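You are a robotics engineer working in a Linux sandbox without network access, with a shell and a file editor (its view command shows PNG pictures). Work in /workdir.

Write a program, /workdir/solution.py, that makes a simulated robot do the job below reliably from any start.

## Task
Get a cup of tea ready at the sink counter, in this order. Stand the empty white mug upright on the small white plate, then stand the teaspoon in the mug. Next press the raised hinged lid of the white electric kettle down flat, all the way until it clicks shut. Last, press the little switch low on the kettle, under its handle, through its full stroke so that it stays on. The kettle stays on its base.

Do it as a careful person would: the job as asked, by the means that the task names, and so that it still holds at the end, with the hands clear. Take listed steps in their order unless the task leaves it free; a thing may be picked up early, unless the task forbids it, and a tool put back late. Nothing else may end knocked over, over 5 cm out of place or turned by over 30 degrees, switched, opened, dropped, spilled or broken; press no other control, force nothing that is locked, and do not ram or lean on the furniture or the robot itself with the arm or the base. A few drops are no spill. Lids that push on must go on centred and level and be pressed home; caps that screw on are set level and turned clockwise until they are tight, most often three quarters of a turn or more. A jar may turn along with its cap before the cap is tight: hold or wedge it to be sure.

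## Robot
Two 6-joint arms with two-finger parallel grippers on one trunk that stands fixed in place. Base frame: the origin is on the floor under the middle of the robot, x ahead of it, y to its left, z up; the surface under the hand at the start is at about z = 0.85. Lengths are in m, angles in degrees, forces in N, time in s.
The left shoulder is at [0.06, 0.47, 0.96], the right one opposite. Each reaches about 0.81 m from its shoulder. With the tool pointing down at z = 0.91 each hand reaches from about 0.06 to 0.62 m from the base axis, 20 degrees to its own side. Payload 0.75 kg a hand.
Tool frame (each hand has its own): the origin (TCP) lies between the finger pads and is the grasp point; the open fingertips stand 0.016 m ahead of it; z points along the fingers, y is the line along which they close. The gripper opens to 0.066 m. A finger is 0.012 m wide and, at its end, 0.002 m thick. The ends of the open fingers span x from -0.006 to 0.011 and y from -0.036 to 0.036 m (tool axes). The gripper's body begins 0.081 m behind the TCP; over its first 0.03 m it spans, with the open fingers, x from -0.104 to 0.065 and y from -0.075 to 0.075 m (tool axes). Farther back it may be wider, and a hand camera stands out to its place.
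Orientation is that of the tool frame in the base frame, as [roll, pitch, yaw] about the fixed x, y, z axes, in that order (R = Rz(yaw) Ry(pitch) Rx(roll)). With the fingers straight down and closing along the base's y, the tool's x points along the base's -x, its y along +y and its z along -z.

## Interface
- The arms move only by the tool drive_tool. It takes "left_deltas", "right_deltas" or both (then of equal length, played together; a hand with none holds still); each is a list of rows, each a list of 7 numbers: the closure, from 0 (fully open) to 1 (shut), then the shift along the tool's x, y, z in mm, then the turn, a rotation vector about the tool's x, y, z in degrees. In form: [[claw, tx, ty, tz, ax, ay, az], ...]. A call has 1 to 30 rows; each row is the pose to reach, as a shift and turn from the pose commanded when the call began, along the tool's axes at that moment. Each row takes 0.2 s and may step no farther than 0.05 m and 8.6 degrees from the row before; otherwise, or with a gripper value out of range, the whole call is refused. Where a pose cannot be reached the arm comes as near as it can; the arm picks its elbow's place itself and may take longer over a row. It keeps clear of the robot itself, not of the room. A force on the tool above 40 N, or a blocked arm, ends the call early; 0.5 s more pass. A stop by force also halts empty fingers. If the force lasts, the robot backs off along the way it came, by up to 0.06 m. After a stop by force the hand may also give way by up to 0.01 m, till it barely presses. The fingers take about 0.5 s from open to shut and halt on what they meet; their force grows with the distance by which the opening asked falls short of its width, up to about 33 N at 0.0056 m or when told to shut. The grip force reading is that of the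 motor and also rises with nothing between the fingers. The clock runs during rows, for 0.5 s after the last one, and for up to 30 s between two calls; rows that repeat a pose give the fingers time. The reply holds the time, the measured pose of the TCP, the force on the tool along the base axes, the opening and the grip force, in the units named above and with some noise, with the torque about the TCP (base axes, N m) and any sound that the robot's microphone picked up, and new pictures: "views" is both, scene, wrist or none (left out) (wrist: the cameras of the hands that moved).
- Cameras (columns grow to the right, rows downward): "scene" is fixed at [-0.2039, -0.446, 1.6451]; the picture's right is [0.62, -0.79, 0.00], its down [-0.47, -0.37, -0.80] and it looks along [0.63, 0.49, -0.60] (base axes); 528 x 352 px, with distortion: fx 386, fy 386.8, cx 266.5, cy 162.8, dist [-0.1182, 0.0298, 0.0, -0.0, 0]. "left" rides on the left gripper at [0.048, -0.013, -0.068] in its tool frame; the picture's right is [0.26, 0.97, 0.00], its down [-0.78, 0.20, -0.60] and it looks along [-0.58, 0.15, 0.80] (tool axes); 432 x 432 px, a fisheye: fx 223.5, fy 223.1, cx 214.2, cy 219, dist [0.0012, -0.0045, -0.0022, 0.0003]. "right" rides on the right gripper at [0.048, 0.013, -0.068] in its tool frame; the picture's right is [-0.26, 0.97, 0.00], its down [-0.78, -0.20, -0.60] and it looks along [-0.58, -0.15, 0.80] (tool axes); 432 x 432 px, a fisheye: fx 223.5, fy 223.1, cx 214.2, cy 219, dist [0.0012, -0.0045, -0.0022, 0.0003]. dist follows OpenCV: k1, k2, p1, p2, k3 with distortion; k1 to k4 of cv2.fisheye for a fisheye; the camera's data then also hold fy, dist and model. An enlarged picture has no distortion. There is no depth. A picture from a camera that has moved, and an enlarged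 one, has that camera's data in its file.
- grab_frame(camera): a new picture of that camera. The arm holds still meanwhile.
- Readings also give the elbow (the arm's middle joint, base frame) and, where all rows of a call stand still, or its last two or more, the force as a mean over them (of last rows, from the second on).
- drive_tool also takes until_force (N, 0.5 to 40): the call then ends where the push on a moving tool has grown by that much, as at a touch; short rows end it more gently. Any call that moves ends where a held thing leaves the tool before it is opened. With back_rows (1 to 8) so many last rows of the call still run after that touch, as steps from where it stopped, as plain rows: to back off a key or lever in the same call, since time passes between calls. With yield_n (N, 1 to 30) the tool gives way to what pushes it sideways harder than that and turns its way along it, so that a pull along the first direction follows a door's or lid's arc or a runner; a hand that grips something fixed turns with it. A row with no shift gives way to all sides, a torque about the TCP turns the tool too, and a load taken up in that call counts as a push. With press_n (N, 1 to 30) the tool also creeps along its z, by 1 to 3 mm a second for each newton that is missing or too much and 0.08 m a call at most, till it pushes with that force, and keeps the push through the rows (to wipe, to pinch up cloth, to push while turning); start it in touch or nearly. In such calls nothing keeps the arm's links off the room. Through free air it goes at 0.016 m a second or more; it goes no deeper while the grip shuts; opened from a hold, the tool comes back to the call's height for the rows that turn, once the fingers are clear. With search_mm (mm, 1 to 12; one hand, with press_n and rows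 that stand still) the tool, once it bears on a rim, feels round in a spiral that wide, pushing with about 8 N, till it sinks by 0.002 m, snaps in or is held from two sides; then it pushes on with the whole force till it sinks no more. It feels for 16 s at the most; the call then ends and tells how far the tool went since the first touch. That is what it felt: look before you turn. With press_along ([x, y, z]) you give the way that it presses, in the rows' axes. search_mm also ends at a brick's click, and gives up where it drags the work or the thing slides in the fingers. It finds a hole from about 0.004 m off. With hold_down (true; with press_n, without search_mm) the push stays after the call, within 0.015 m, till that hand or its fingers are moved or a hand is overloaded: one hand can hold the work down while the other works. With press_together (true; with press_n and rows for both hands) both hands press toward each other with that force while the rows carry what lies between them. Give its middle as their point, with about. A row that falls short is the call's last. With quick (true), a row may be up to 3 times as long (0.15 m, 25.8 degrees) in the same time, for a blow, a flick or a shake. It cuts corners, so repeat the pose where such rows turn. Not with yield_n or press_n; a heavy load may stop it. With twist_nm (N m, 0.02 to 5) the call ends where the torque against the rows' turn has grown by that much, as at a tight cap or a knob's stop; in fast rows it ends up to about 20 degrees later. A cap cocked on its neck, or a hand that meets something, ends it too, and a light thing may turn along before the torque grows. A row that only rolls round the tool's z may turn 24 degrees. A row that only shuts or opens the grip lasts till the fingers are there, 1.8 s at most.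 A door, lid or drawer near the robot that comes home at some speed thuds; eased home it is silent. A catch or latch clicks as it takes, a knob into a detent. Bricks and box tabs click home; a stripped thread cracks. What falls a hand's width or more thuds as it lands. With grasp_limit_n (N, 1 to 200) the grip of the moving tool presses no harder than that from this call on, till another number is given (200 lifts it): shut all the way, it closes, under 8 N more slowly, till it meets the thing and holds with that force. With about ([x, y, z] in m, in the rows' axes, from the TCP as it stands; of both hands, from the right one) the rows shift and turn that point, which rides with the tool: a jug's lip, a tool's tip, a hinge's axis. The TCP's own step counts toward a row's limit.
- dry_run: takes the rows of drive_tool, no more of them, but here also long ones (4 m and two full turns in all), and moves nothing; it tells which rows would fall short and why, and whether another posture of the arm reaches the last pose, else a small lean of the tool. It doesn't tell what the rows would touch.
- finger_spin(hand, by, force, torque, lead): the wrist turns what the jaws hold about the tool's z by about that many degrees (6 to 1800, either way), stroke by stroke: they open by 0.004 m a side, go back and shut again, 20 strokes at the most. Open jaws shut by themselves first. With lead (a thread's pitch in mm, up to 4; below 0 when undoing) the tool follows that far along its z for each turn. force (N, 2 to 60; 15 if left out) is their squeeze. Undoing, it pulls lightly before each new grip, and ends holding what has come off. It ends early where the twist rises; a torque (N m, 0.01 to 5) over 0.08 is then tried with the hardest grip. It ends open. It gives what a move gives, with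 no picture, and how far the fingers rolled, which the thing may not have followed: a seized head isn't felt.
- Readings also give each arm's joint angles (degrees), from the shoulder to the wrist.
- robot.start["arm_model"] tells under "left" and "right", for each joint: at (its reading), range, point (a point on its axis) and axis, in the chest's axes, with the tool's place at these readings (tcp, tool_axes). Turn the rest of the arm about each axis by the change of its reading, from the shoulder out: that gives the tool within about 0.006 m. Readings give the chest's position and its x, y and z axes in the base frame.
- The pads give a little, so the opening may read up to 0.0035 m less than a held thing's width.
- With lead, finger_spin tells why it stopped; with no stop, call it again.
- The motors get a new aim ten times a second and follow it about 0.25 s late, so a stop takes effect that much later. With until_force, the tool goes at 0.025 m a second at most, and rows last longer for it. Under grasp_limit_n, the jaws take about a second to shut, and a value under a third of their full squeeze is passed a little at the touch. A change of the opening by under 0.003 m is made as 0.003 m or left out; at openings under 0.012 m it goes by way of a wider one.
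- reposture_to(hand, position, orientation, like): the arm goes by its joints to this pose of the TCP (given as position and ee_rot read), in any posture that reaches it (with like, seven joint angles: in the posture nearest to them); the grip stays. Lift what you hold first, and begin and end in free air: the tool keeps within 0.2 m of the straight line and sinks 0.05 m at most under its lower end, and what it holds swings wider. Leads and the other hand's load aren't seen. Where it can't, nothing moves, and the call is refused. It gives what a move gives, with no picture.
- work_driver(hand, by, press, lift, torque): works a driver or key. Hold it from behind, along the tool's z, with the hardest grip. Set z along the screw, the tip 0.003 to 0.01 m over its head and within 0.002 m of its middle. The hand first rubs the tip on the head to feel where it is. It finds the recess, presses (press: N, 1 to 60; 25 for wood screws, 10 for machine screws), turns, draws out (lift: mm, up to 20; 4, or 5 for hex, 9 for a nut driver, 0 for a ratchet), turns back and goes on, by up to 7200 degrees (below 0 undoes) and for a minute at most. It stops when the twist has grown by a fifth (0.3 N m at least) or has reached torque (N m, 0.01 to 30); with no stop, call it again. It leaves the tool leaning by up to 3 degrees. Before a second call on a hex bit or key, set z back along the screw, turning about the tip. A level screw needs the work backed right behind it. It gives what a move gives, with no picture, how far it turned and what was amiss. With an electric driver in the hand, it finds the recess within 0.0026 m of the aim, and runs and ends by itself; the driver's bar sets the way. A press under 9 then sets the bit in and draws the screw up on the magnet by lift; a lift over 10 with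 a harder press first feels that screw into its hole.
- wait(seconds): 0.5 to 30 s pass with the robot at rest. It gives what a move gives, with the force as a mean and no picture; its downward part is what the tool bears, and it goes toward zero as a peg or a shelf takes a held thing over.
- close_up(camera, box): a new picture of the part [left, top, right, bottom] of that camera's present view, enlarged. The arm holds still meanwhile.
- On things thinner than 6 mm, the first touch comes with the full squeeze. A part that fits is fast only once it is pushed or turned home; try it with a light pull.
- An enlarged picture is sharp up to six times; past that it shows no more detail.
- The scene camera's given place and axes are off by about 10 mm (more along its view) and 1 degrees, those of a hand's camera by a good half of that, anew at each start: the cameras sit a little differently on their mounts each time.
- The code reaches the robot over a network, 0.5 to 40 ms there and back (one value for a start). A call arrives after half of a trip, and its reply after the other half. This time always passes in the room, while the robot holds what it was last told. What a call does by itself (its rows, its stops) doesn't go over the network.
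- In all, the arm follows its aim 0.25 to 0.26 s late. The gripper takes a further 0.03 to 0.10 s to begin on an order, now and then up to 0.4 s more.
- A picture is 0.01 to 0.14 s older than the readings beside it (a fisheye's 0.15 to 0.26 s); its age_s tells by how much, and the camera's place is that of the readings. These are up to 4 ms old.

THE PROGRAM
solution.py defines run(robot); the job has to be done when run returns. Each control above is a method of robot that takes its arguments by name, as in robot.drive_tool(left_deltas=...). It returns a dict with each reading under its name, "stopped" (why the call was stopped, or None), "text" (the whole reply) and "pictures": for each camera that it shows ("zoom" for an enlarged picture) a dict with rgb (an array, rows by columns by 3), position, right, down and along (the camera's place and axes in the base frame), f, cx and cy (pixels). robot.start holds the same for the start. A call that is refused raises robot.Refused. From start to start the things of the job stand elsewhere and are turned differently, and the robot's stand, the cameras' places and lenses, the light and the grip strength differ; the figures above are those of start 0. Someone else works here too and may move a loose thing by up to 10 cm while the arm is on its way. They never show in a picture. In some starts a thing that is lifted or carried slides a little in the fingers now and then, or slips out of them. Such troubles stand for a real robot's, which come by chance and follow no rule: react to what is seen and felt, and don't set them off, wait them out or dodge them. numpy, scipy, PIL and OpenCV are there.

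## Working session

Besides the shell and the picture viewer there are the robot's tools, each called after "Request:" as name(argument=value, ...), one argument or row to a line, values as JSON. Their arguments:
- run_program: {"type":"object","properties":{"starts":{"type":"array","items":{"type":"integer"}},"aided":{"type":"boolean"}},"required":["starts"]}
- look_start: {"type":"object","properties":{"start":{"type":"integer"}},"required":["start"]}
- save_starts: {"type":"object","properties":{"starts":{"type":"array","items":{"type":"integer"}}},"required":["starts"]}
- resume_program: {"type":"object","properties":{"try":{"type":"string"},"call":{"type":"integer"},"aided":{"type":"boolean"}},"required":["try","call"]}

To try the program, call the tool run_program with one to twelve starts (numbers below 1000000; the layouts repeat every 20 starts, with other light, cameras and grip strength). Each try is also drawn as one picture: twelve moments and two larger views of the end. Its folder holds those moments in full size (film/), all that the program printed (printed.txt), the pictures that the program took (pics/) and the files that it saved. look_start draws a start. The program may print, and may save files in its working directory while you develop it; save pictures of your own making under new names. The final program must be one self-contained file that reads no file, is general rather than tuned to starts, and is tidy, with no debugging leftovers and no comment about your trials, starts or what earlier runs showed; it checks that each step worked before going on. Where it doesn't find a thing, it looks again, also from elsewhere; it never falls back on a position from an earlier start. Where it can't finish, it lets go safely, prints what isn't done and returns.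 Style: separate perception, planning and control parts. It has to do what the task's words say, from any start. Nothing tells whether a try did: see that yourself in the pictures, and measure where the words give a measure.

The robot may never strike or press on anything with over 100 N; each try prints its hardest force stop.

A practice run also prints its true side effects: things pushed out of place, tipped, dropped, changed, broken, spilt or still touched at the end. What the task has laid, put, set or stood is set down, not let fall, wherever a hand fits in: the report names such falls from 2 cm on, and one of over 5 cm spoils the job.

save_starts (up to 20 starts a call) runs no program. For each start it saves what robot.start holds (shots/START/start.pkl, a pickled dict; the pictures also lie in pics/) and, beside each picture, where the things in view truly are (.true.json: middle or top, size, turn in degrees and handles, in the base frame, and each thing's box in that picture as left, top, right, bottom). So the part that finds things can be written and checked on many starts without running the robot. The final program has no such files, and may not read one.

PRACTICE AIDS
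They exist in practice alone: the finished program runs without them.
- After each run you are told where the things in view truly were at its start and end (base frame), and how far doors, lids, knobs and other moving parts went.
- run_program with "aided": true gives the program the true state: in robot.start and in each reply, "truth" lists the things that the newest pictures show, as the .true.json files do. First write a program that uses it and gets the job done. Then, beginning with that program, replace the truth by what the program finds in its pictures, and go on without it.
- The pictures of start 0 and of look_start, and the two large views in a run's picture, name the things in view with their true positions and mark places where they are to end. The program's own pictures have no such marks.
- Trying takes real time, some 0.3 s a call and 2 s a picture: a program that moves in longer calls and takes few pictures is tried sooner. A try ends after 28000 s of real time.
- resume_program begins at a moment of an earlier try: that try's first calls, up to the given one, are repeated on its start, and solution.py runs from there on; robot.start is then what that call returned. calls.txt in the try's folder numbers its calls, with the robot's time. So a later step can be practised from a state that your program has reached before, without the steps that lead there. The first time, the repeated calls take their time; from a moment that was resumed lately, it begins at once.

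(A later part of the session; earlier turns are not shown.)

```bash
cd /workdir && cat src/f_kettle.py src/m_kin.py src/n_room.py src/o_plans.py
```

```text
# ======================================================================================
# Perception: the kettle. Its frame stands under its middle, with x towards the handle.
# ======================================================================================

KETTLE_HEIGHTS = [0.024, 0.060, 0.110, 0.160, 0.210]
KETTLE_RADII = [0.0760, 0.0760, 0.0715, 0.0660, 0.0570]
KETTLE_BASE_RADIUS = 0.0845
KETTLE_MOUTH = Rim(0.0526, 0.214)
KETTLE_HANDLE = [(0.070, 0.195), (0.090, 0.196), (0.108, 0.182), (0.120, 0.156), (0.116, 0.119),
                 (0.110, 0.083), (0.099, 0.070), (0.086, 0.065)]
LID_HINGE = np.array([0.0592, 0.0, 0.215])
LID_OPEN = 82.0
SWITCH_HINGE = np.array([0.0653, 0.0, 0.039])
SWITCH_STROKE = 14.0


def lid_frame(kettle, angle):
    """The lid's frame: on its hinge, and as the kettle's when it is shut."""
    return kettle @ Pose(LID_HINGE, turn([0, angle, 0]))


def switch_frame(kettle, angle):
    return kettle @ Pose(SWITCH_HINGE, turn([0, angle, 0]))


def kettle_body_edges(eye):
    """The flanks and the near halves of the base and the mouth, seen from eye."""
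    z = np.linspace(0.035, 0.20, 24)
    radius = np.interp(z, KETTLE_HEIGHTS, KETTLE_RADII)
    slope = np.gradient(radius, z)
    spread = np.degrees(np.arccos(np.clip(
        (radius + slope * (eye[2] - z)) / np.hypot(eye[0], eye[1]), -1, 1)))
    parts = []
    for side in (1, -1):
        out = level(heading_of(eye) + side * spread)
        parts.append(Outline(radius[:, None] * out + z[:, None] * UP,
                             slope[:, None] * out + UP, -out))
    out = level(heading_of(eye) + np.linspace(-75, 75, 24))
    for radius, z in ((KETTLE_BASE_RADIUS, 0.002), (KETTLE_MOUTH.radius, KETTLE_MOUTH.height)):
        parts.append(Outline(radius * out + z * UP, np.cross(UP, out), -out))
    return Outline.join(parts)


def switch_edges(angle):
    near, far, half = 0.0266, 0.0548, 0.013
    sides = [Outline.line(np.array([near, s * half, 0]), [far, s * half, 0], [0, -s, 0], 8)
             for s in (1, -1)]
    end = Outline.line(np.array([far, -half, 0]), [far, half, 0], [-1, 0, 0], 8)
    return Outline.join(sides + [end]).placed(Pose(SWITCH_HINGE, turn([0, angle, 0])))


def kettle_handle_edges(eye):
    """The handle and the switch, where they do not overlap the body."""
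    edges = Outline.join([Outline.tube(KETTLE_HANDLE, 0.011, eye, 24), switch_edges(0.0)])
    return edges.only(~overlaps_body(edges.points, eye, np.add(KETTLE_RADII, 0.003),
                                     KETTLE_HEIGHTS))


def search_kettle(view, grid):
    """The place on the grid where a white body with a dark top shows most clearly."""
    sigma = max(0.8, 0.25 * grid.cell / view.pixel_size(MAP_MIDDLE))
    white = blur(np.log(view.rgb.min(axis=2) + 15), sigma)
    sign = np.repeat([1, 1, 1, -1], 24)

    def evidence(place):
        edges = kettle_body_edges(view.pose.p - place).placed(Pose(place, np.eye(3)))
        return np.clip(sign * contrast(white, view, edges, 0.6 * grid.cell) / 0.5,
                       -1, 1).sum()

    return max(grid.points().reshape(-1, 3), key=evidence)


def kettle_edges(eye):
    return Outline.join([kettle_body_edges(eye), kettle_handle_edges(eye)])


def refine_kettle(views, guess):
    """The best of several fits that start turned a little from the guess, or None."""
    fits = [fit_on_counter(views, kettle_edges, guess.slid(0, 0, swing), 0.004)
            for swing in (0, -3, 3, -6, 6)]
    kettle, share = max(fits, key=lambda fit: fit[1])
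    return kettle if share > 0.55 else None


def find_kettle(view, near):
    """The kettle's pose in a close view that shows it near this place, or None."""
    place = search_kettle(view, Grid.around(near, 0.036, 0.006))
    body, _ = fit_on_counter([view], kettle_body_edges, Pose(place, np.eye(3)), 0.006)
    colours = blur(np.log(view.rgb + 15), 1.0)

    def evidence(pose):
        edges = kettle_handle_edges(pose.inverse().apply(view.pose.p))
        return edge_evidence(colours, view, edges.placed(pose), 0.003)

    guess = max((Pose(body.p, turn(heading * UP)) for heading in range(0, 360, 3)), key=evidence)
    return refine_kettle([view], guess)


def lid_edges():
    """The lid's round edge, its straight front and its knob, in its own frame."""
    disc = Outline.circle(0.0555, 0.001, 72).placed(Pose(np.array([-0.0585, 0, 0]), np.eye(3)))
    front = Outline.line(np.array([-0.090, -0.042, 0.002]), [-0.090, 0.042, 0.002], [1, 0, 0], 20)
    knob = Outline.circle(0.011, 0.021, 16).placed(Pose(np.array([-0.0715, 0, 0]), np.eye(3)))
    return Outline.join([disc.only(disc.points[:, 0] > -0.090), front, knob])


def lid_angle(view, kettle):
    """How far the lid stands open in this view."""
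    colours = blur(np.log(view.rgb + 15), 0.8)
    edges = lid_edges()
    return float(max(np.arange(0, LID_OPEN + 6, 2), key=lambda angle: edge_evidence(
        colours, view, edges.placed(lid_frame(kettle, angle)), 0.0015)))


def lamp_is_lit(view, kettle):
    """Whether a bright spot shows on the dark switch."""
    u, w = np.meshgrid(np.linspace(0.031, 0.050, 20), np.linspace(-0.008, 0.008, 17))
    face = np.column_stack([u.ravel(), w.ravel(), np.full(u.size, 0.004)])
    pixels = view.project(switch_frame(kettle, SWITCH_STROKE).apply(face))
    if not view.shows(pixels).all():
        return False
    blue = sample(view.rgb, pixels)[:, 2]
    return bool(blue.max() > max(150, 2.5 * np.percentile(blue, 25)))


# ======================================================================================
# Planning: the arm's kinematics
# ======================================================================================

SHOULDER = {"left": np.array([0.06, 0.47, 0.96]), "right": np.array([0.06, -0.47, 0.96])}
UPPER_ARM = np.array([0.06, 0.0, 0.30])
FOREARM, WRIST_TO_TCP = 0.30, 0.20
JOINT_LOW = np.array([-170.0, -100.0, 28.0, -168.0, 15.0, -170.0])
JOINT_HIGH = np.array([170.0, 66.0, 170.0, 168.0, 122.0, 170.0])
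HOME = np.array([0.0, -19.0, 90.0, 0.0, 108.0, 0.0])


def euler(order, angles):
    return Rotation.from_euler(order, angles, degrees=True).as_matrix()


def arm_frames(side, q):
    """The elbow, the wrist and the tool's pose at joint angles q."""
    elbow = SHOULDER[side] + euler("ZY", q[:2]) @ UPPER_ARM
    forearm = euler("ZY", [q[0], q[1] + q[2]])
    wrist = elbow + FOREARM * forearm[:, 2]
    axes = forearm @ euler("ZYZ", q[3:])
    return elbow, wrist, Pose(wrist + WRIST_TO_TCP * axes[:, 2], axes)


def tool_pose(side, q):
    return arm_frames(side, q)[2]


def joints_for(side, pose):
    """Joint angles for a pose of the tool; the elbow is straight if that is too far."""
    wrist = pose.p - WRIST_TO_TCP * pose.R[:, 2] - SHOULDER[side]
    upper = np.linalg.norm(UPPER_ARM)
    crank = np.arctan2(UPPER_ARM[0], UPPER_ARM[2])
    bend = np.arccos(np.clip((wrist @ wrist - upper**2 - FOREARM**2) / (2 * upper * FOREARM), -1, 1))
    lean = (np.arctan2(np.hypot(wrist[0], wrist[1]), wrist[2])
            - np.arctan2(FOREARM * np.sin(bend), upper + FOREARM * np.cos(bend)))
    q = [heading_of(wrist), np.degrees(lean - crank), np.degrees(bend + crank)]
    m = euler("ZY", [q[0], q[1] + q[2]]).T @ pose.R
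    return np.r_[q, np.degrees([np.arctan2(m[1, 2], m[0, 2]), np.arccos(np.clip(m[2, 2], -1, 1)),
                                np.arctan2(m[2, 1], -m[2, 0])])]


def joint_room(q):
    """Degrees left to the nearest limit of a joint."""
    return float(np.minimum(q - JOINT_LOW, JOINT_HIGH - q).min())


def tilted(heading, tilt, roll=0.0):
    """Tool axes whose fingers point down, swung by tilt towards heading; unrolled, the
    hand's camera is on the side that faces away from the heading."""
    return euler("ZYZ", [heading, 180.0 - tilt, roll])


def tip_pose(tip, axes):
    """The tool's pose that has the middle of the fingertips at tip."""
    return Pose(tip - axes @ FINGERTIP, axes)


# ======================================================================================
# Planning: keeping clear of things
# ======================================================================================


@dataclass(frozen=True)
class Block:
    """An upright obstacle: a box, widened by radius. The fingers may meet a touched one."""
    middle: tuple
    top: float
    radius: float = 0.0
    half: tuple = (0.0, 0.0)
    bottom: float = 0.0
    touched: bool = False

    def distance(self, points):
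        off = np.abs(points[:, :2] - np.asarray(self.middle)[:2]) - self.half
        beside = (np.linalg.norm(np.maximum(off, 0), axis=1) + np.minimum(off.max(axis=1), 0)
                  - self.radius)
        above = np.maximum(points[:, 2] - self.top, self.bottom - points[:, 2])
        return (np.hypot(np.maximum(beside, 0), np.maximum(above, 0))
                + np.minimum(np.maximum(beside, above), 0))


COUNTER = Block((0.6, 0.0), COUNTER_Z, half=(0.38, 2.0), touched=True)
WALL = Block((1.195, 0.0), 3.0, half=(0.5, 2.0))
WINDOW_FRAME = Block((1.155, 0.0), 3.0, half=(0.5, 2.0), bottom=1.12)
TAP = Block((0.7, 0.5), 1.22, half=(0.2, 0.12), bottom=0.98)

HAND_BALLS = np.array([[0, -0.055, -0.098, 0.028], [0, 0, -0.098, 0.030], [0, 0.055, -0.098, 0.028],
                       [0.048, 0, -0.082, 0.024], [-0.085, 0, -0.108, 0.034],
                       [-0.045, 0, -0.135, 0.026], [0, 0, -0.145, 0.040], [0, 0, -0.195, 0.045]])
FINGER_BALLS = np.array([[0.0057, 0.001, 0.011, 0.005], [0.004, 0.006, -0.008, 0.011],
                         [0.002, 0.014, -0.034, 0.019], [0.0, 0.016, -0.060, 0.026]])


def room_blocks(jug_flank):
    """The room, with the jug and all to the right of it as one block."""
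    flank = -0.48 if jug_flank is None else jug_flank + 0.015
    return [COUNTER, WALL, WINDOW_FRAME, TAP, Block((0.65, flank - 1.0), 1.01, half=(0.32, 1.0))]


def kettle_blocks(kettle, lid=LID_OPEN, touched=False):
    blocks = [Block(kettle.p, COUNTER_Z + 0.12, KETTLE_BASE_RADIUS - 0.004),
              Block(kettle.p, COUNTER_Z + 0.22, 0.070),
              Block(kettle.apply([0.105, 0, 0]), COUNTER_Z + 0.205, 0.026),
              Block(kettle.apply([-0.075, 0, 0]), COUNTER_Z + 0.225, 0.016, bottom=COUNTER_Z + 0.17),
              Block(kettle.apply([-0.012, 0, 0]), COUNTER_Z + 0.243, 0.014)]
    if lid > 15:
        blocks.append(Block(kettle.apply([0.05, 0, 0]), COUNTER_Z + 0.312, 0.052,
                            bottom=COUNTER_Z + 0.21))
    return [replace(block, touched=touched) for block in blocks]


def mug_blocks(mug, touched=False):
    top = mug.foot[2] + MUG_HEIGHT
    if mug.handle is None:
        handle = Block(mug.foot, top - 0.006, 0.078, touched=touched)
    else:
        handle = Block(mug.foot + 0.06 * level(mug.handle), top - 0.006, 0.018, touched=touched)
    return [Block(mug.foot, top, MUG_RADIUS + 0.002, touched=touched), handle]


def plate_block(plate):
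    return Block(plate, plate[2] + PLATE_HEIGHT, PLATE_RADIUS)


def clearance(side, q, blocks, opening=0.035):
    """The least gap between the arm at joint angles q and the blocks."""
    elbow, wrist, tool = arm_frames(side, q)
    fingers = FINGER_BALLS + [0, opening / 2, 0, 0]
    balls = np.vstack([fingers, fingers * [1, -1, 1, 1], HAND_BALLS])
    middles = np.vstack([tool.apply(balls[:, :3]), np.linspace(wrist, elbow, 7)[1:]])
    radii = np.r_[balls[:, 3], np.full(6, 0.04)]
    return min((block.distance(middles) - radii)[2 * len(fingers) * block.touched:].min()
               for block in blocks)


def merit(side, pose, blocks):
    """How well the arm can take this pose: under 0 it cannot, 1 is with ease."""
    q = joints_for(side, pose)
    room = joint_room(q) / 15
    if room < 0:
        return room
    return min(room, (clearance(side, q, blocks) - 0.004) / 0.025, 1.0)


def path_merit(side, poses, blocks):
    """The merit of a path's worst pose; under 0 if the arm would have to flip on it."""
    steps = np.abs(np.diff([joints_for(side, pose) for pose in poses], axis=0))
    return -1.0 if steps.max() > 45 else min(merit(side, pose, blocks) for pose in poses)


def plan_route(side, start, goal, blocks, opening):
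    """Joint angles to swing through from start to goal, the goal included, or None."""
    def lifted(q, shift):
        pose = tool_pose(side, q)
        back = unit((SHOULDER[side] - pose.p) * [1, 1, 0])
        moved = joints_for(side, pose.shifted(shift[0] * back + shift[1] * UP))
        return moved if np.abs(moved - q).max() < 90 and joint_room(moved) > -5 else q

    def gap(route):
        return min(clearance(side, q, blocks, opening) for a, b in zip([start] + route, route)
                   for q in np.linspace(a, b, 14))

    wanted = min(0.03, 0.9 * clearance(side, start, blocks, opening),
                 0.9 * clearance(side, goal, blocks, opening))
    routes = [[goal]]
    for shift in ((0.04, 0.03), (0.05, 0.09), (0.12, 0.06), (0.12, 0.15)):
        first, last = lifted(start, shift), lifted(goal, shift)
        routes += [[last, goal], [first, goal], [first, last, goal]]
    routes.append([first, np.r_[first[0], HOME[1:]], np.r_[last[0], HOME[1:]], last, goal])
    for route in routes:
        if gap(route) >= wanted - 0.001:
            return route
    best = max(routes, key=gap)
    return best if gap(best) > min(0.008, wanted - 0.005) else None


# ======================================================================================
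# Planning: the moves
# ======================================================================================

PINCH_DEPTH = 0.020
CARRY_HEIGHT = 0.034
SPOON_GRIP = 0.095


def bearing(side, place):
    """The heading from a shoulder to a place."""
    return heading_of(place - SHOULDER[side])


def pinch(tilt, flank, roll):
    """The tool's pose on the mug's wall, from the middle of its rim, heading along x."""
    ahead = 0.5 * PINCH_DEPTH * np.tan(np.radians(tilt))
    return tip_pose(np.array([ahead, flank * (MUG_RADIUS - 0.003), -PINCH_DEPTH]),
                    tilted(0, tilt, roll))


def holding(grip, rim, heading):
    """The tool's pose that holds the upright mug with its rim's middle at rim."""
    return Pose(rim, turn(heading * UP)) @ grip


def upright_over(axes, held, foot):
    """The tool's pose, near these axes, that holds the mug upright with its foot at foot.

    held is the pose of the mug's rim in the tool."""
    off = np.cross(axes @ held.R[:, 2], UP)
    axes = turn(np.degrees(off)) @ axes
    return Pose(foot - axes @ held.apply(-MUG_RIM.height * UP), axes)


def pinch_is_free(grip, heading, mug):
    """Whether the outer finger stays clear of the mug's handle."""
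    if mug.handle is None:
        return True
    finger = heading_of(grip.apply([0, 0, -0.01])) + heading
    return abs(wrap(mug.handle - finger)) > 55


def plan_carry(side, grip, start, end, blocks):
    """Poses that carry the mug from one (rim, heading) to another, and their merit."""
    (a, first), (b, last) = start, end
    best = (-np.inf, None)
    for detour in (0.0, 0.04, 0.08, 0.13):
        share = np.linspace(0, 1, 13)[:, None]
        rims = a + share * (b - a) + np.sin(np.pi * share) * [-detour, 0, 0]
        poses = [holding(grip, rim, first + s * wrap(last - first))
                 for rim, s in zip(rims, share[:, 0])]
        gaps = [min(block.distance(rim - [[0, 0, 0.0], [0, 0, 0.07]]).min() for block in blocks
                    if block.top > COUNTER_Z + 0.05) - 0.078 for rim in rims]
        room = 1 + (min(gaps) - min(gaps[0], gaps[-1], 0.025)) / 0.02
        value = min(path_merit(side, poses, blocks), room) - 2 * detour
        best = max(best, (value, poses), key=lambda option: option[0])
    return best


@dataclass(frozen=True)
class MugMove:
    side: str
    grip: Pose
    pick_heading: float
    place_heading: float
    target: np.ndarray
    merit: float


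def place_options(side, grip, target, blocks):
    """(merit, heading) of the ways to stand the held mug at target, the best first."""
    options = []
    for swing in range(-70, 71, 10):
        heading = bearing(side, target) + swing
        pose = holding(grip, target + MUG_RIM.height * UP, heading)
        value = min(merit(side, pose.shifted(lift * UP), blocks) for lift in (0.0, 0.07))
        options.append((value - abs(swing) / 400, heading))
    return sorted((option for option in options if option[0] > 0), reverse=True)


def plan_mug_move(side, mug, target, blocks):
    """The best way for this arm to move the mug so that it stands at target, or None."""
    lift = (COUNTER_Z + CARRY_HEIGHT + MUG_RIM.height) * UP
    candidates = []
    for tilt, flank, roll in product((15, 25, 33, 40, 46), (1, -1), (180, 0)):
        grip = pinch(tilt, flank, roll)
        places = place_options(side, grip, target, blocks)
        picks = place_options(side, grip, mug.foot, blocks) if places else []
        picks = [option for option in picks if pinch_is_free(grip, option[1], mug)]
        cost = abs(tilt - 22) / 80 + 0.25 * (roll == 0)
        candidates += [(min(a, b) - cost, cost, grip, first, last)
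                       for (a, first), (b, last) in product(picks[:4], places[:4])]
    best = None
    for value, cost, grip, first, last in sorted(candidates, key=lambda c: -c[0])[:40]:
        if best is not None and best.merit >= value - 0.1:
            break
        carry, _ = plan_carry(side, grip, (mug.foot * [1, 1, 0] + lift, first),
                              (target * [1, 1, 0] + lift, last), blocks)
        if carry > 0 and (best is None or min(value, carry - cost) > best.merit):
            best = MugMove(side, grip, first, last, target, min(value, carry - cost))
    return best


def free_spots(blocks, radius):
    """Places on the counter where a thing this wide has room."""
    places = Grid((0.36, -0.30), (0.56, 0.20), 0.025).points().reshape(-1, 3)
    gap = np.min([block.distance(places + 0.005 * UP) for block in blocks if block is not COUNTER],
                 axis=0)
    return places[gap > radius]


def plan_mug_onto_plate(mug, plate, blocks):
    """The move onto the plate, or else to a free spot that is nearer to the other arm."""
    moves = [plan_mug_move(side, mug, plate + PLATE_FLOOR * UP, blocks) for side in SHOULDER]
    moves = [move for move in moves if move is not None]
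    if moves:
        return max(moves, key=lambda move: move.merit)
    side = min(SHOULDER, key=lambda name: level_distance(SHOULDER[name], mug.foot))
    spots = free_spots(blocks, 0.075)
    farther = np.max([level_distance(spots, shoulder) for shoulder in SHOULDER.values()], axis=0)
    for spot in spots[np.argsort(farther)[:6]]:
        move = plan_mug_move(side, mug, spot, blocks)
        if move is not None:
            return move
    return None


def plan_spoon_pick(side, spoon, blocks):
    """(merit, pose) of the best pinch of the handle, with the bowl on the camera's side.

    The shutting fingers swing the spoon into line if they stand askew to it."""
    tip = spoon.apply([SPOON_LENGTH / 2 - SPOON_GRIP, 0, 0])
    options = []
    for skew, lean in product(range(-40, 41, 8), (0, 7, 14, 22)):
        axes = (turn(-lean * level(bearing(side, tip) + 90))
                @ tilted(heading_of(-spoon.R[:, 0]) + skew, 0))
        pose = tip_pose(tip, axes)
        value = min(merit(side, pose.shifted(lift * UP), blocks) for lift in (0.0, 0.07))
        if value > 0:
            options.append((min(value, 0.6) - abs(skew) / 70 - lean / 25, pose))
    return max(options, key=lambda option: option[0], default=None)


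def bowl_in_hand(pick):
    """Where in the tool the bowl's end is once the spoon is pinched at this pose."""
    return FINGERTIP + (SPOON_GRIP * unit(np.cross(UP, pick.R[:, 1])) + 0.003 * UP) @ pick.R


def spoon_path(axes, bowl, mug):
    """Poses that lower the spoon's bowl, at bowl in the tool, from over the mug to its floor."""
    lean = unit(axes @ (FINGERTIP - bowl)) * [1, 1, 0]
    places = [mug.rim + 0.022 * UP + 0.010 * lean, mug.rim - 0.015 * UP - 0.010 * lean,
              mug.foot + MUG_FLOOR * UP - 0.045 * lean]
    return [Pose(place - axes @ bowl, axes) for place in places]


def plan_spoon_axes(side, bowl, mug, blocks):
    """The tool's axes for standing the held spoon in the mug, or None."""
    shaft = bowl - FINGERTIP
    upright = np.degrees(np.arctan2(shaft[0], shaft[2]))
    options = []
    for swing, lean in product(range(-70, 71, 10), (22, 28)):
        axes = tilted(bearing(side, mug.foot) + swing, max(upright - lean, 0))
        value = path_merit(side, spoon_path(axes, bowl, mug), blocks)
        if value > 0:
            options.append((min(value, 0.7) - abs(swing + 35) / 300 - lean / 100, axes))
    return max(options, key=lambda option: option[0])[1] if options else None


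@dataclass(frozen=True)
class Push:
    """A push with the shut fingers from one flank of the kettle."""
    side: str
    flank: int
    heading: float
    tilt: float


def lid_push_pose(push, kettle, angle, above=0.0):
    tip = lid_frame(kettle, angle).apply([-0.077, push.flank * 0.027, 0.007 + above])
    return tip_pose(tip, tilted(push.heading, push.tilt + angle / 8))


def switch_push_pose(push, kettle, above, back=0.0):
    """The pose with the fingers' lower corner this far above the switch, drawn back by back."""
    tip = kettle.apply([0.112, push.flank * 0.004, 0.0465 + above])
    return tip_pose(tip + back * (0.6 * UP - level(push.heading)), tilted(push.heading, push.tilt))


def plan_push(kettle, poses_of, tilts, blocks):
    """The best push whose poses, given by poses_of, an arm can take, or None."""
    options = []
    for side, flank, slant, tilt in product(SHOULDER, (1, -1), (25, 35, 45, 55, 65, 75), tilts):
        push = Push(side, flank, heading_of(-kettle.R[:, 0]) + flank * slant, tilt)
        value = path_merit(side, poses_of(push), blocks)
        if value > 0:
            options.append((value - abs(slant - 48) / 100 - abs(tilt - tilts[0]) / 60, push))
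    return max(options, key=lambda option: option[0])[1] if options else None


def plan_lid_push(kettle, blocks):
    def poses_of(push):
        return [lid_push_pose(push, kettle, LID_OPEN, 0.04)] + [
            lid_push_pose(push, kettle, angle) for angle in (80, 60, 40, 20, -5)]
    return plan_push(kettle, poses_of, (48, 56, 40), blocks)


def plan_switch_push(kettle, blocks):
    def poses_of(push):
        return [switch_push_pose(push, kettle, *where)
                for where in ((0.006, 0.08), (0.006, 0.0), (-0.012, 0.0))]
    return plan_push(kettle, poses_of, (52, 60), blocks)
```

```bash
cd /workdir && cat src/p_arm.py src/q_job.py
```

```text
# ======================================================================================
# Control: one arm
# ======================================================================================

DEAD_BAND = np.array([0.17, 0.90, 0.40, 0.20, 0.25, 0.20])
ROWS_PER_CALL = 14
PRESS_STEP = 0.003


class Trouble(Exception):
    """A step did not work out."""


class Stopped(Trouble):
    """The robot ended a move early."""


class Arm:
    """Moves a hand to true poses, allowing for its joints' offsets and friction."""

    def __init__(self, robot, side):
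        self.robot, self.side = robot, side
        self.offset = np.zeros(6)
        self.lead = np.zeros(6)
        self.claw = 0.0
        self.sounds = []
        self.reply = robot.start
        self.given_mount = self.read_pose.inverse() @ View.of(robot.start["pictures"][side]).pose
        self.mount = self.given_mount

    @property
    def read_pose(self):
        return Pose(np.array(self.reply[f"{self.side}_position"], float),
                    euler("xyz", self.reply[f"{self.side}_ee_rot"]))

    @property
    def joints(self):
        """The joint angles as read."""
        return joints_for(self.side, self.read_pose)

    @property
    def pose(self):
        return self.pose_at(self.joints)

    @property
    def opening(self):
        return float(self.reply[f"{self.side}_gripper_width"])

    def pose_at(self, joints):
        return tool_pose(self.side, joints + self.offset)

    def joints_at(self, pose):
        return wrap(joints_for(self.side, pose) - self.offset)

    def is_truly_at(self, pose):
        self.offset = wrap(joints_for(self.side, pose) - self.joints)

    def _send(self, rows):
        self.reply = self.robot.drive_tool(**{f"{self.side}_deltas": rows}, views="none")
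        self.sounds.append(str(self.reply.get("heard")))

    def _drive(self, path, hold):
        """One call along joint angles; each joint's command leads it by its dead band."""
        previous, lead = self.joints, self.lead
        origin = tool_pose(self.side, previous + lead).inverse()
        rows = []
        for joints in path:
            change = joints - previous
            lead = np.where(np.abs(change) > 0.04, DEAD_BAND * np.sign(change), lead)
            previous = np.where(np.abs(change) > 0.04, joints, previous)
            step = origin @ tool_pose(self.side, joints + lead)
            rows.append([self.claw, *(1000 * step.p), *turn_of(step.R)])
        rows = np.array(rows + rows[-1:] * hold).tolist()
        self._send(rows)
        self.lead = np.clip(path[-1] + lead - self.joints, -DEAD_BAND, DEAD_BAND)
        if self.reply["stopped"]:
            self.lead = np.zeros(6)
        return self.reply["stopped"]

    def follow(self, path):
        """Runs along joint angles, a row each."""
        for first in range(0, len(path), ROWS_PER_CALL):
            last = first + ROWS_PER_CALL >= len(path)
            stopped = self._drive(path[first:first + ROWS_PER_CALL], int(last))
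            if stopped:
                raise Stopped(f"the {self.side} arm was stopped ({stopped})")

    def swing(self, joints):
        """Moves all joints evenly to these angles."""
        start = self.joints
        poses = [tool_pose(self.side, q) for q in np.linspace(start, joints, 25)]
        steps = np.array([a.step_to(b) for a, b in zip(poses, poses[1:])])
        rows = 24 * max(np.linalg.norm(steps[:, :3], axis=1).max() / 0.028,
                        np.linalg.norm(steps[:, 3:], axis=1).max() / 5.5,
                        np.abs(joints - start).max() / 24 / 10)
        self.follow(np.linspace(start, joints, int(rows) + 2)[1:])

    def travel(self, goal, blocks):
        """Swings to true joint angles by a way that keeps clear of the blocks."""
        route = plan_route(self.side, self.joints + self.offset, goal, blocks, self.opening)
        if route is None:
            raise Trouble(f"the {self.side} arm has no clear way")
        for joints in route:
            self.swing(np.clip(joints - self.offset, JOINT_LOW - 4, JOINT_HIGH + 4))

    def travel_to(self, pose, blocks):
        self.travel(joints_for(self.side, pose), blocks)

    def glide(self, poses, stride=0.012):
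        """Moves the tool along straight lines through these poses, stride in each row."""
        path = []
        for a, b in zip([self.pose] + poses, poses):
            step = a.step_to(b)
            rows = int(max(np.linalg.norm(step[:3]) / stride, np.linalg.norm(step[3:]) / 4.0)) + 1
            path += [self.joints_at(a.towards(b, k / rows)) for k in range(1, rows + 1)]
        self.follow(path)

    def settle(self, pose, tolerance=0.0015, stride=0.012):
        """Glides to the pose and corrects it until the readings show it reached."""
        for _ in range(6):
            left = self.pose.step_to(pose)
            if np.linalg.norm(left[:3]) < tolerance and np.linalg.norm(left[3:]) < 1.0:
                return
            self.glide([pose], stride)
        if np.linalg.norm(self.pose.p - pose.p) > tolerance + 0.004:
            raise Trouble(f"the {self.side} hand did not get to its place")

    def press_down(self, depth, give, until=lambda: False):
        """Goes straight down in small steps, by depth at most, until the arm has given way by
        give or until() holds. Tells whether one of these ended it."""
        start, behind = self.pose, 0.0
        while start.p[2] - self.pose.p[2] < depth:
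            aim = start.shifted((self.pose.p[2] - start.p[2] - PRESS_STEP) * UP)
            self.glide([aim])
            short = self.pose.p[2] - aim.p[2]
            behind = behind + short if short > 0.4 * PRESS_STEP else max(behind + short, 0) / 2
            if until() or behind >= give:
                return True
        return False

    def heard_click(self):
        return any("click" in sound for sound in self.sounds)

    def hold(self, rows=1):
        self._send([[self.claw] + [0.0] * 6] * rows)

    def open_to(self, opening):
        self.claw = float(np.clip(1 - opening / FULL_OPENING, 0, 1))
        self.hold(4)

    def picture(self):
        """The hand camera's view, placed by the arm's present estimate."""
        self.hold()
        view = View.of(self.robot.grab_frame(camera=self.side)["pictures"][self.side])
        return self.placed(view)

    def placed(self, view):
        return replace(view, pose=self.pose @ self.mount,
                       hidden=finger_mask(view, self.mount, self.opening))

    def sight(self, counter):
        """Takes a picture, learns from it where the hand truly is, and gives the view."""
        view = self.picture()
        sighting = counter.locate(view)
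        if sighting is None:
            return view
        self.is_truly_at(sighting.view.pose @ self.mount.inverse())
        return sighting.view


# ======================================================================================
# The job
# ======================================================================================

ATTEMPTS = 5
PINCH_OPENING = 0.034
LOOKOUTS = {"left": [(0.34, 0.22, -35), (0.30, 0.05, -55)],
            "right": [(0.34, -0.35, 25), (0.30, -0.12, 50)]}
LOOKOUT_Z = 1.05
OUT_OF_SIGHT = [np.array([-92.0, -15, 87, 0, 108, 0]), np.array([-93.0, 29, 60, 0, 82, 0])]
COUNTER_GRID = Grid((0.27, -0.54), (0.66, 0.40), 0.00125)
KETTLE_GRID = Grid((0.33, -0.45), (0.65, 0.35), 0.015)


def lookout_poses(side):
    return [Pose(np.array([x, y, LOOKOUT_Z]), tilted(heading, 0)) for x, y, heading in LOOKOUTS[side]]


class Job:
    def __init__(self, robot):
        self.scene = SceneCamera(robot)
        self.arms = {side: Arm(robot, side) for side in SHOULDER}
        self.first_view = View.of(robot.start["pictures"]["right"])
        self.room = room_blocks(None)
        self.counter = self.kettle = self.plate = self.mug = None
        self.lid = LID_OPEN

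    # ---- getting about

    def blocks(self, touching=None, without=None):
        """What the arms have to keep clear of."""
        blocks = list(self.room)
        if self.kettle is not None:
            blocks += kettle_blocks(self.kettle, self.lid, touching == "kettle")
        if self.plate is not None:
            blocks.append(plate_block(self.plate))
        if self.mug is not None and without != "mug":
            blocks += mug_blocks(self.mug, touching == "mug")
        return blocks

    def go_home(self, arm):
        if arm.joints[0] < OUT_OF_SIGHT[0][0] + 20 and arm.side == "right":
            arm.swing(OUT_OF_SIGHT[0])
            arm.swing(HOME)
        elif np.abs(arm.joints + arm.offset - HOME).max() > 8:
            arm.travel(HOME, self.blocks())

    def clear_the_view(self):
        """Takes both arms from between the fixed camera and the counter."""
        right = self.arms["right"]
        self.go_home(self.arms["left"])
        if np.abs(right.joints - OUT_OF_SIGHT[-1]).max() > 8:
            self.go_home(right)
            for joints in OUT_OF_SIGHT:
                right.swing(joints)

    def take_arm(self, side):
        """Gives this arm, ready to go, with the other one out of its way."""
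        for arm in self.arms.values():
            if (arm.joints[0] < OUT_OF_SIGHT[0][0] + 20 and arm.side == "right") == (arm.side == side):
                self.go_home(arm)
        return self.arms[side]

    # ---- finding things

    def look_out(self, side):
        """This hand's views of the counter, one after the other."""
        arm = self.take_arm(side)
        for pose in lookout_poses(side):
            arm.travel_to(pose, self.blocks())
            yield arm.picture() if self.counter is None else arm.sight(self.counter)

    def calibrate_hand(self, side):
        """Finds how the hand's camera sits, and gives a view of the counter from it."""
        arm = self.arms[side]
        for view in self.look_out(side):
            mount = calibrate_mount([view], arm.opening, arm.given_mount)
            if mount is not None:
                arm.mount = mount
                break
        return arm.placed(view)

    def survey(self):
        """Maps the counter and finds the kettle on it."""
        hand_views = [self.first_view] + [self.calibrate_hand(side) for side in ("right", "left")]
        self.clear_the_view()
        self.counter = self.scene.map_counter(self.scene.tiles(), hand_views)
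        sighting = self.counter.locate(self.first_view)
        self.room = room_blocks(None if sighting is None else find_jug_flank(sighting.view))
        self.kettle = self.search("kettle", self.kettle_in, [self.scene.picture()])

    def search(self, name, finder, views, sides=("right", "left")):
        """What finder finds in these views, or else in the hands' views from their lookouts."""
        hands = ([view] for side in sides for view in self.look_out(side))
        for some in chain([views], hands):
            found = finder(some)
            if found is not None:
                return found
        raise Trouble(f"the {name} was not found")

    def kettle_in(self, views):
        place = search_kettle(views[0], KETTLE_GRID)
        if views[0].hidden is not None:
            return find_kettle(views[0], place)
        return find_kettle(self.scene.close_up(box_around(place, 0.12, 0.30)), place)

    def mug_in(self, views):
        """The mug, standing on the plate or on the counter."""
        mug = find_mug(views, Grid.around(self.plate, 0.05), self.plate[2] + PLATE_FLOOR)
        return mug or find_mug(views, COUNTER_GRID)

    def find_crockery(self, tiles=None):
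        """Finds the plate and the mug anew."""
        if tiles is None:
            self.clear_the_view()
            tiles = self.scene.tiles()
        self.plate = self.search("plate", lambda views: find_rim(
            views, PLATE_RIM, COUNTER_GRID, least=0.45), tiles)
        self.mug = self.search("mug", self.mug_in, tiles, ("left", "right"))
        return tiles

    def mug_is_on_plate(self):
        return level_distance(self.mug.foot, self.plate) < 0.016

    def follow_mug(self, arm, reach):
        """Looks with the hand for the mug near where it is taken to be."""
        view = arm.sight(self.counter)
        mug = find_mug([view], Grid.around(self.mug.foot, reach + 0.05), self.mug.foot[2], 0.45)
        if mug is None or level_distance(mug.foot, self.mug.foot) > reach:
            raise Trouble("the mug is not where it was")
        self.mug = mug if mug.handle is not None else replace(mug, handle=self.mug.handle)

    # ---- the mug

    def stand_mug_on_plate(self):
        self.find_crockery(self.counter.tiles)
        for _ in range(ATTEMPTS + 2):
            if self.mug_is_on_plate():
                return
            try:
                self.move_mug()
            except Trouble as trouble:
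                self.recover(trouble)
            self.find_crockery()
        if not self.mug_is_on_plate():
            raise Trouble("the mug did not come to stand on the plate")

    def hover_over_mug(self):
        """Plans the mug's move and brings the hand over it, anew if it stands otherwise."""
        for _ in range(4):
            move = plan_mug_onto_plate(self.mug, self.plate, self.blocks(without="mug"))
            if move is None:
                raise Trouble("the mug is out of reach")
            arm, planned = self.take_arm(move.side), self.mug
            arm.open_to(FULL_OPENING)
            arm.travel_to(holding(move.grip, self.mug.rim + 0.10 * UP, move.pick_heading),
                          self.blocks())
            self.follow_mug(arm, 0.12)
            if (level_distance(self.mug.foot, planned.foot) < 0.012
                    and pinch_is_free(move.grip, move.pick_heading, self.mug)):
                return arm, move
        raise Trouble("the mug does not stay in its place")

    def move_mug(self):
        arm, move = self.hover_over_mug()
        arm.open_to(PINCH_OPENING)
        for height, reach in ((0.042, 0.02), (0.0, 0.008)):
            arm.settle(holding(move.grip, self.mug.rim + height * UP, move.pick_heading))
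            self.follow_mug(arm, reach)
        arm.settle(holding(move.grip, self.mug.rim, move.pick_heading), 0.002)
        arm.open_to(0)
        held = arm.pose.inverse() @ Pose(self.mug.rim, np.eye(3))
        lift = (COUNTER_Z + CARRY_HEIGHT + MUG_RIM.height) * UP
        start = self.mug.foot * [1, 1, 0] + lift
        arm.glide([holding(move.grip, start, move.pick_heading)], 0.006)
        held, _ = self.mug_in_hand(arm, held)
        _, path = plan_carry(move.side, move.grip, (start, move.pick_heading),
                             (move.target * [1, 1, 0] + lift, move.place_heading),
                             self.blocks(without="mug"))
        arm.glide(path)
        self.set_mug_down(arm, move, held)

    def mug_in_hand(self, arm, held):
        """The pose of the held mug's rim in the tool, and the view that shows it."""
        view = arm.sight(self.counter)
        rim = refind_rim(view, MUG_RIM, arm.pose @ held)
        if rim is None:
            raise Trouble("the mug is not in the hand")
        return arm.pose.inverse() @ rim, view

    def set_mug_down(self, arm, move, held):
        target, axes = move.target, holding(move.grip, move.target, move.place_heading).R
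        for height in (0.014, 0.005):
            held, view = self.mug_in_hand(arm, held)
            if level_distance(target, self.plate) < 0.01:
                self.plate = self.plate_under_mug(view)
                target = self.plate + PLATE_FLOOR * UP
            arm.settle(upright_over(axes, held, target + height * UP))
        if not arm.press_down(0.016, 0.004):
            raise Trouble("the mug did not meet anything")
        self.mug = Mug(target)
        arm.open_to(0.012)
        arm.open_to(0.030)
        arm.glide([arm.pose.shifted(0.06 * UP)], 0.008)

    def plate_under_mug(self, view):
        plate = find_rim([view], PLATE_RIM, Grid.around(self.plate, 0.1), least=0.2)
        if plate is None or level_distance(plate, self.plate) > 0.012:
            raise Trouble("the plate is not where it was")
        return plate

    # ---- the spoon

    def stand_spoon_in_mug(self):
        for _ in range(ATTEMPTS):
            tiles = self.find_crockery()
            if self.spoon_is_in_mug():
                return
            spoon = self.search("spoon", lambda views: find_spoon(views, COUNTER_GRID), tiles)
            try:
                self.put_spoon_in(*self.pick_spoon(spoon))
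                return
            except Trouble as trouble:
                self.recover(trouble)
        raise Trouble("the spoon did not come to stand in the mug")

    def spoon_is_in_mug(self):
        return False

    def follow_spoon(self, arm, spoon, reach):
        seen = find_spoon([arm.sight(self.counter)], Grid.around(spoon.p, reach + 0.09, 0.00125))
        if seen is None:
            raise Trouble("the spoon is not where it was")
        return seen

    def pick_spoon(self, spoon):
        """Takes the spoon by its handle; gives the arm and the bowl's place in its tool."""
        for _ in range(4):
            options = [(plan_spoon_pick(side, spoon, self.blocks()), side) for side in SHOULDER]
            options = [(*option, side) for option, side in options if option is not None]
            if not options:
                raise Trouble("the spoon is out of reach")
            _, pick, side = max(options, key=lambda option: option[0])
            arm, planned = self.take_arm(side), spoon
            arm.open_to(FULL_OPENING)
            arm.travel_to(pick.shifted(0.09 * UP), self.blocks())
            spoon = self.follow_spoon(arm, spoon, 0.12)
            if is_near(spoon, planned, 0.012, 8):
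                break
        else:
            raise Trouble("the spoon does not stay in its place")
        pick = spoon @ planned.inverse() @ pick
        arm.settle(pick.shifted(0.04 * UP))
        arm.sight(self.counter)
        arm.open_to(PINCH_OPENING)
        arm.settle(pick.shifted(0.008 * UP))
        arm.sight(self.counter)
        arm.settle(pick.shifted(0.005 * UP))
        arm.press_down(0.014, 0.003)
        arm.open_to(0)
        bowl = bowl_in_hand(arm.pose)
        arm.glide([pick.shifted(0.03 * UP)], 0.006)
        arm.sight(self.counter)
        self.check_grip(arm)
        return arm, bowl

    def check_grip(self, arm):
        if arm.opening < 0.002:
            raise Trouble("the spoon is not in the hand")

    def put_spoon_in(self, arm, bowl):
        axes = plan_spoon_axes(arm.side, bowl, self.mug, self.blocks("mug"))
        if axes is None:
            raise Trouble("the mug is out of the spoon's reach")
        over = spoon_path(axes, bowl, self.mug)[0]
        arm.glide([arm.pose.shifted(0.04 * UP)])
        arm.travel_to(over.shifted(0.02 * UP - 0.07 * unit(axes[:, 2] * [1, 1, 0])), self.blocks())
        self.check_grip(arm)
        self.follow_mug(arm, 0.015)
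        over, inside, floor = spoon_path(axes, bowl, self.mug)
        arm.settle(over)
        self.watch(arm)
        arm.glide([inside], 0.008)
        arm.settle(floor.shifted(0.006 * UP), 0.002, 0.008)
        self.check_grip(arm)
        arm.press_down(0.008, 0.003)
        self.watch(arm)
        arm.open_to(0.03)
        arm.glide([arm.pose.shifted(-0.07 * axes[:, 2] + 0.02 * UP)], 0.008)
        self.watch(arm)

    def watch(self, arm):
        arm.sight(self.counter)

    # ---- the kettle

    def face_kettle(self, push):
        """Looks at the kettle with the hand that will push it, and shuts the fingers."""
        arm = self.take_arm(push.side)
        arm.open_to(FULL_OPENING)
        heading = heading_of(-self.kettle.R[:, 0]) + push.flank * 62
        place = self.kettle.apply([0.07, 0, 0.225]) - 0.20 * level(heading)
        arm.travel_to(Pose(place, tilted(heading, 15)), self.blocks())
        view = arm.sight(self.counter)
        kettle = refine_kettle([view], self.kettle)
        if kettle is None:
            self.clear_the_view()
            self.kettle = self.search("kettle", self.kettle_in, [self.scene.picture()])
            raise Trouble("the kettle is not where it was")
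        self.kettle = kettle
        return arm, view

    def shut_lid(self):
        for _ in range(ATTEMPTS):
            push = plan_lid_push(self.kettle, self.blocks("kettle")[:len(self.room)]
                                 + kettle_blocks(self.kettle, 0, True) + mug_blocks(self.mug))
            if push is None:
                raise Trouble("the kettle's lid is out of reach")
            try:
                clicked = self.press_lid(push)
                _, view = self.face_kettle(push)
                self.lid = lid_angle(view, self.kettle)
                if clicked:
                    return
            except Trouble as trouble:
                self.recover(trouble)
        raise Trouble("the kettle's lid did not click shut")

    def press_lid(self, push):
        """Tips the lid over and presses it home; tells whether it clicked."""
        arm, _ = self.face_kettle(push)
        arm.open_to(0)
        start = lid_push_pose(push, self.kettle, LID_OPEN, 0.045)
        arm.travel_to(start, self.blocks())
        arm.sounds.clear()
        arm.glide([lid_push_pose(push, self.kettle, angle) for angle in np.linspace(88, 8, 9)], 0.006)
        self.lid = 0.0
        arm.settle(lid_push_pose(push, self.kettle, 8), 0.003)
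        arm.press_down(0.03, 0.034, arm.heard_click)
        arm.glide([lid_push_pose(push, self.kettle, 0, 0.045)], 0.008)
        return arm.heard_click()

    def switch_on(self):
        for _ in range(ATTEMPTS):
            push = plan_switch_push(self.kettle, self.blocks("kettle"))
            if push is None:
                raise Trouble("the kettle's switch is out of reach")
            try:
                self.press_switch(push)
                _, view = self.face_kettle(push)
                if lamp_is_lit(view, self.kettle):
                    return
            except Trouble as trouble:
                self.recover(trouble)
        raise Trouble("the kettle's switch did not stay on")

    def press_switch(self, push):
        arm = self.take_arm(push.side)
        arm.travel_to(switch_push_pose(push, self.kettle, 0.006, 0.10), self.blocks())
        arm.sight(self.counter)
        arm.open_to(0)
        arm.settle(switch_push_pose(push, self.kettle, 0.006, 0.035))
        arm.sight(self.counter)
        arm.settle(switch_push_pose(push, self.kettle, 0.006, 0.020))
        arm.settle(switch_push_pose(push, self.kettle, 0.006), 0.002, 0.005)
        arm.sounds.clear()
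        arm.press_down(0.026, 0.030, arm.heard_click)
        arm.glide([switch_push_pose(push, self.kettle, 0.002, 0.005),
                   switch_push_pose(push, self.kettle, 0.004, 0.08)], 0.008)

    # ---- trouble, and the end

    def recover(self, trouble):
        raise trouble

    def withdraw(self):
        for arm in self.arms.values():
            self.go_home(arm)


def run(robot):
    job = Job(robot)
    steps = [("finding the things", job.survey),
             ("standing the mug on the plate", job.stand_mug_on_plate),
             ("standing the spoon in the mug", job.stand_spoon_in_mug),
             ("shutting the kettle's lid", job.shut_lid),
             ("switching the kettle on", job.switch_on)]
    for index, (_, step) in enumerate(steps):
        try:
            step()
        except (Trouble, robot.Refused) as trouble:
            print(f"Not done, because {trouble}: " + "; ".join(name for name, _ in steps[index:]))
            break
    job.withdraw()
```

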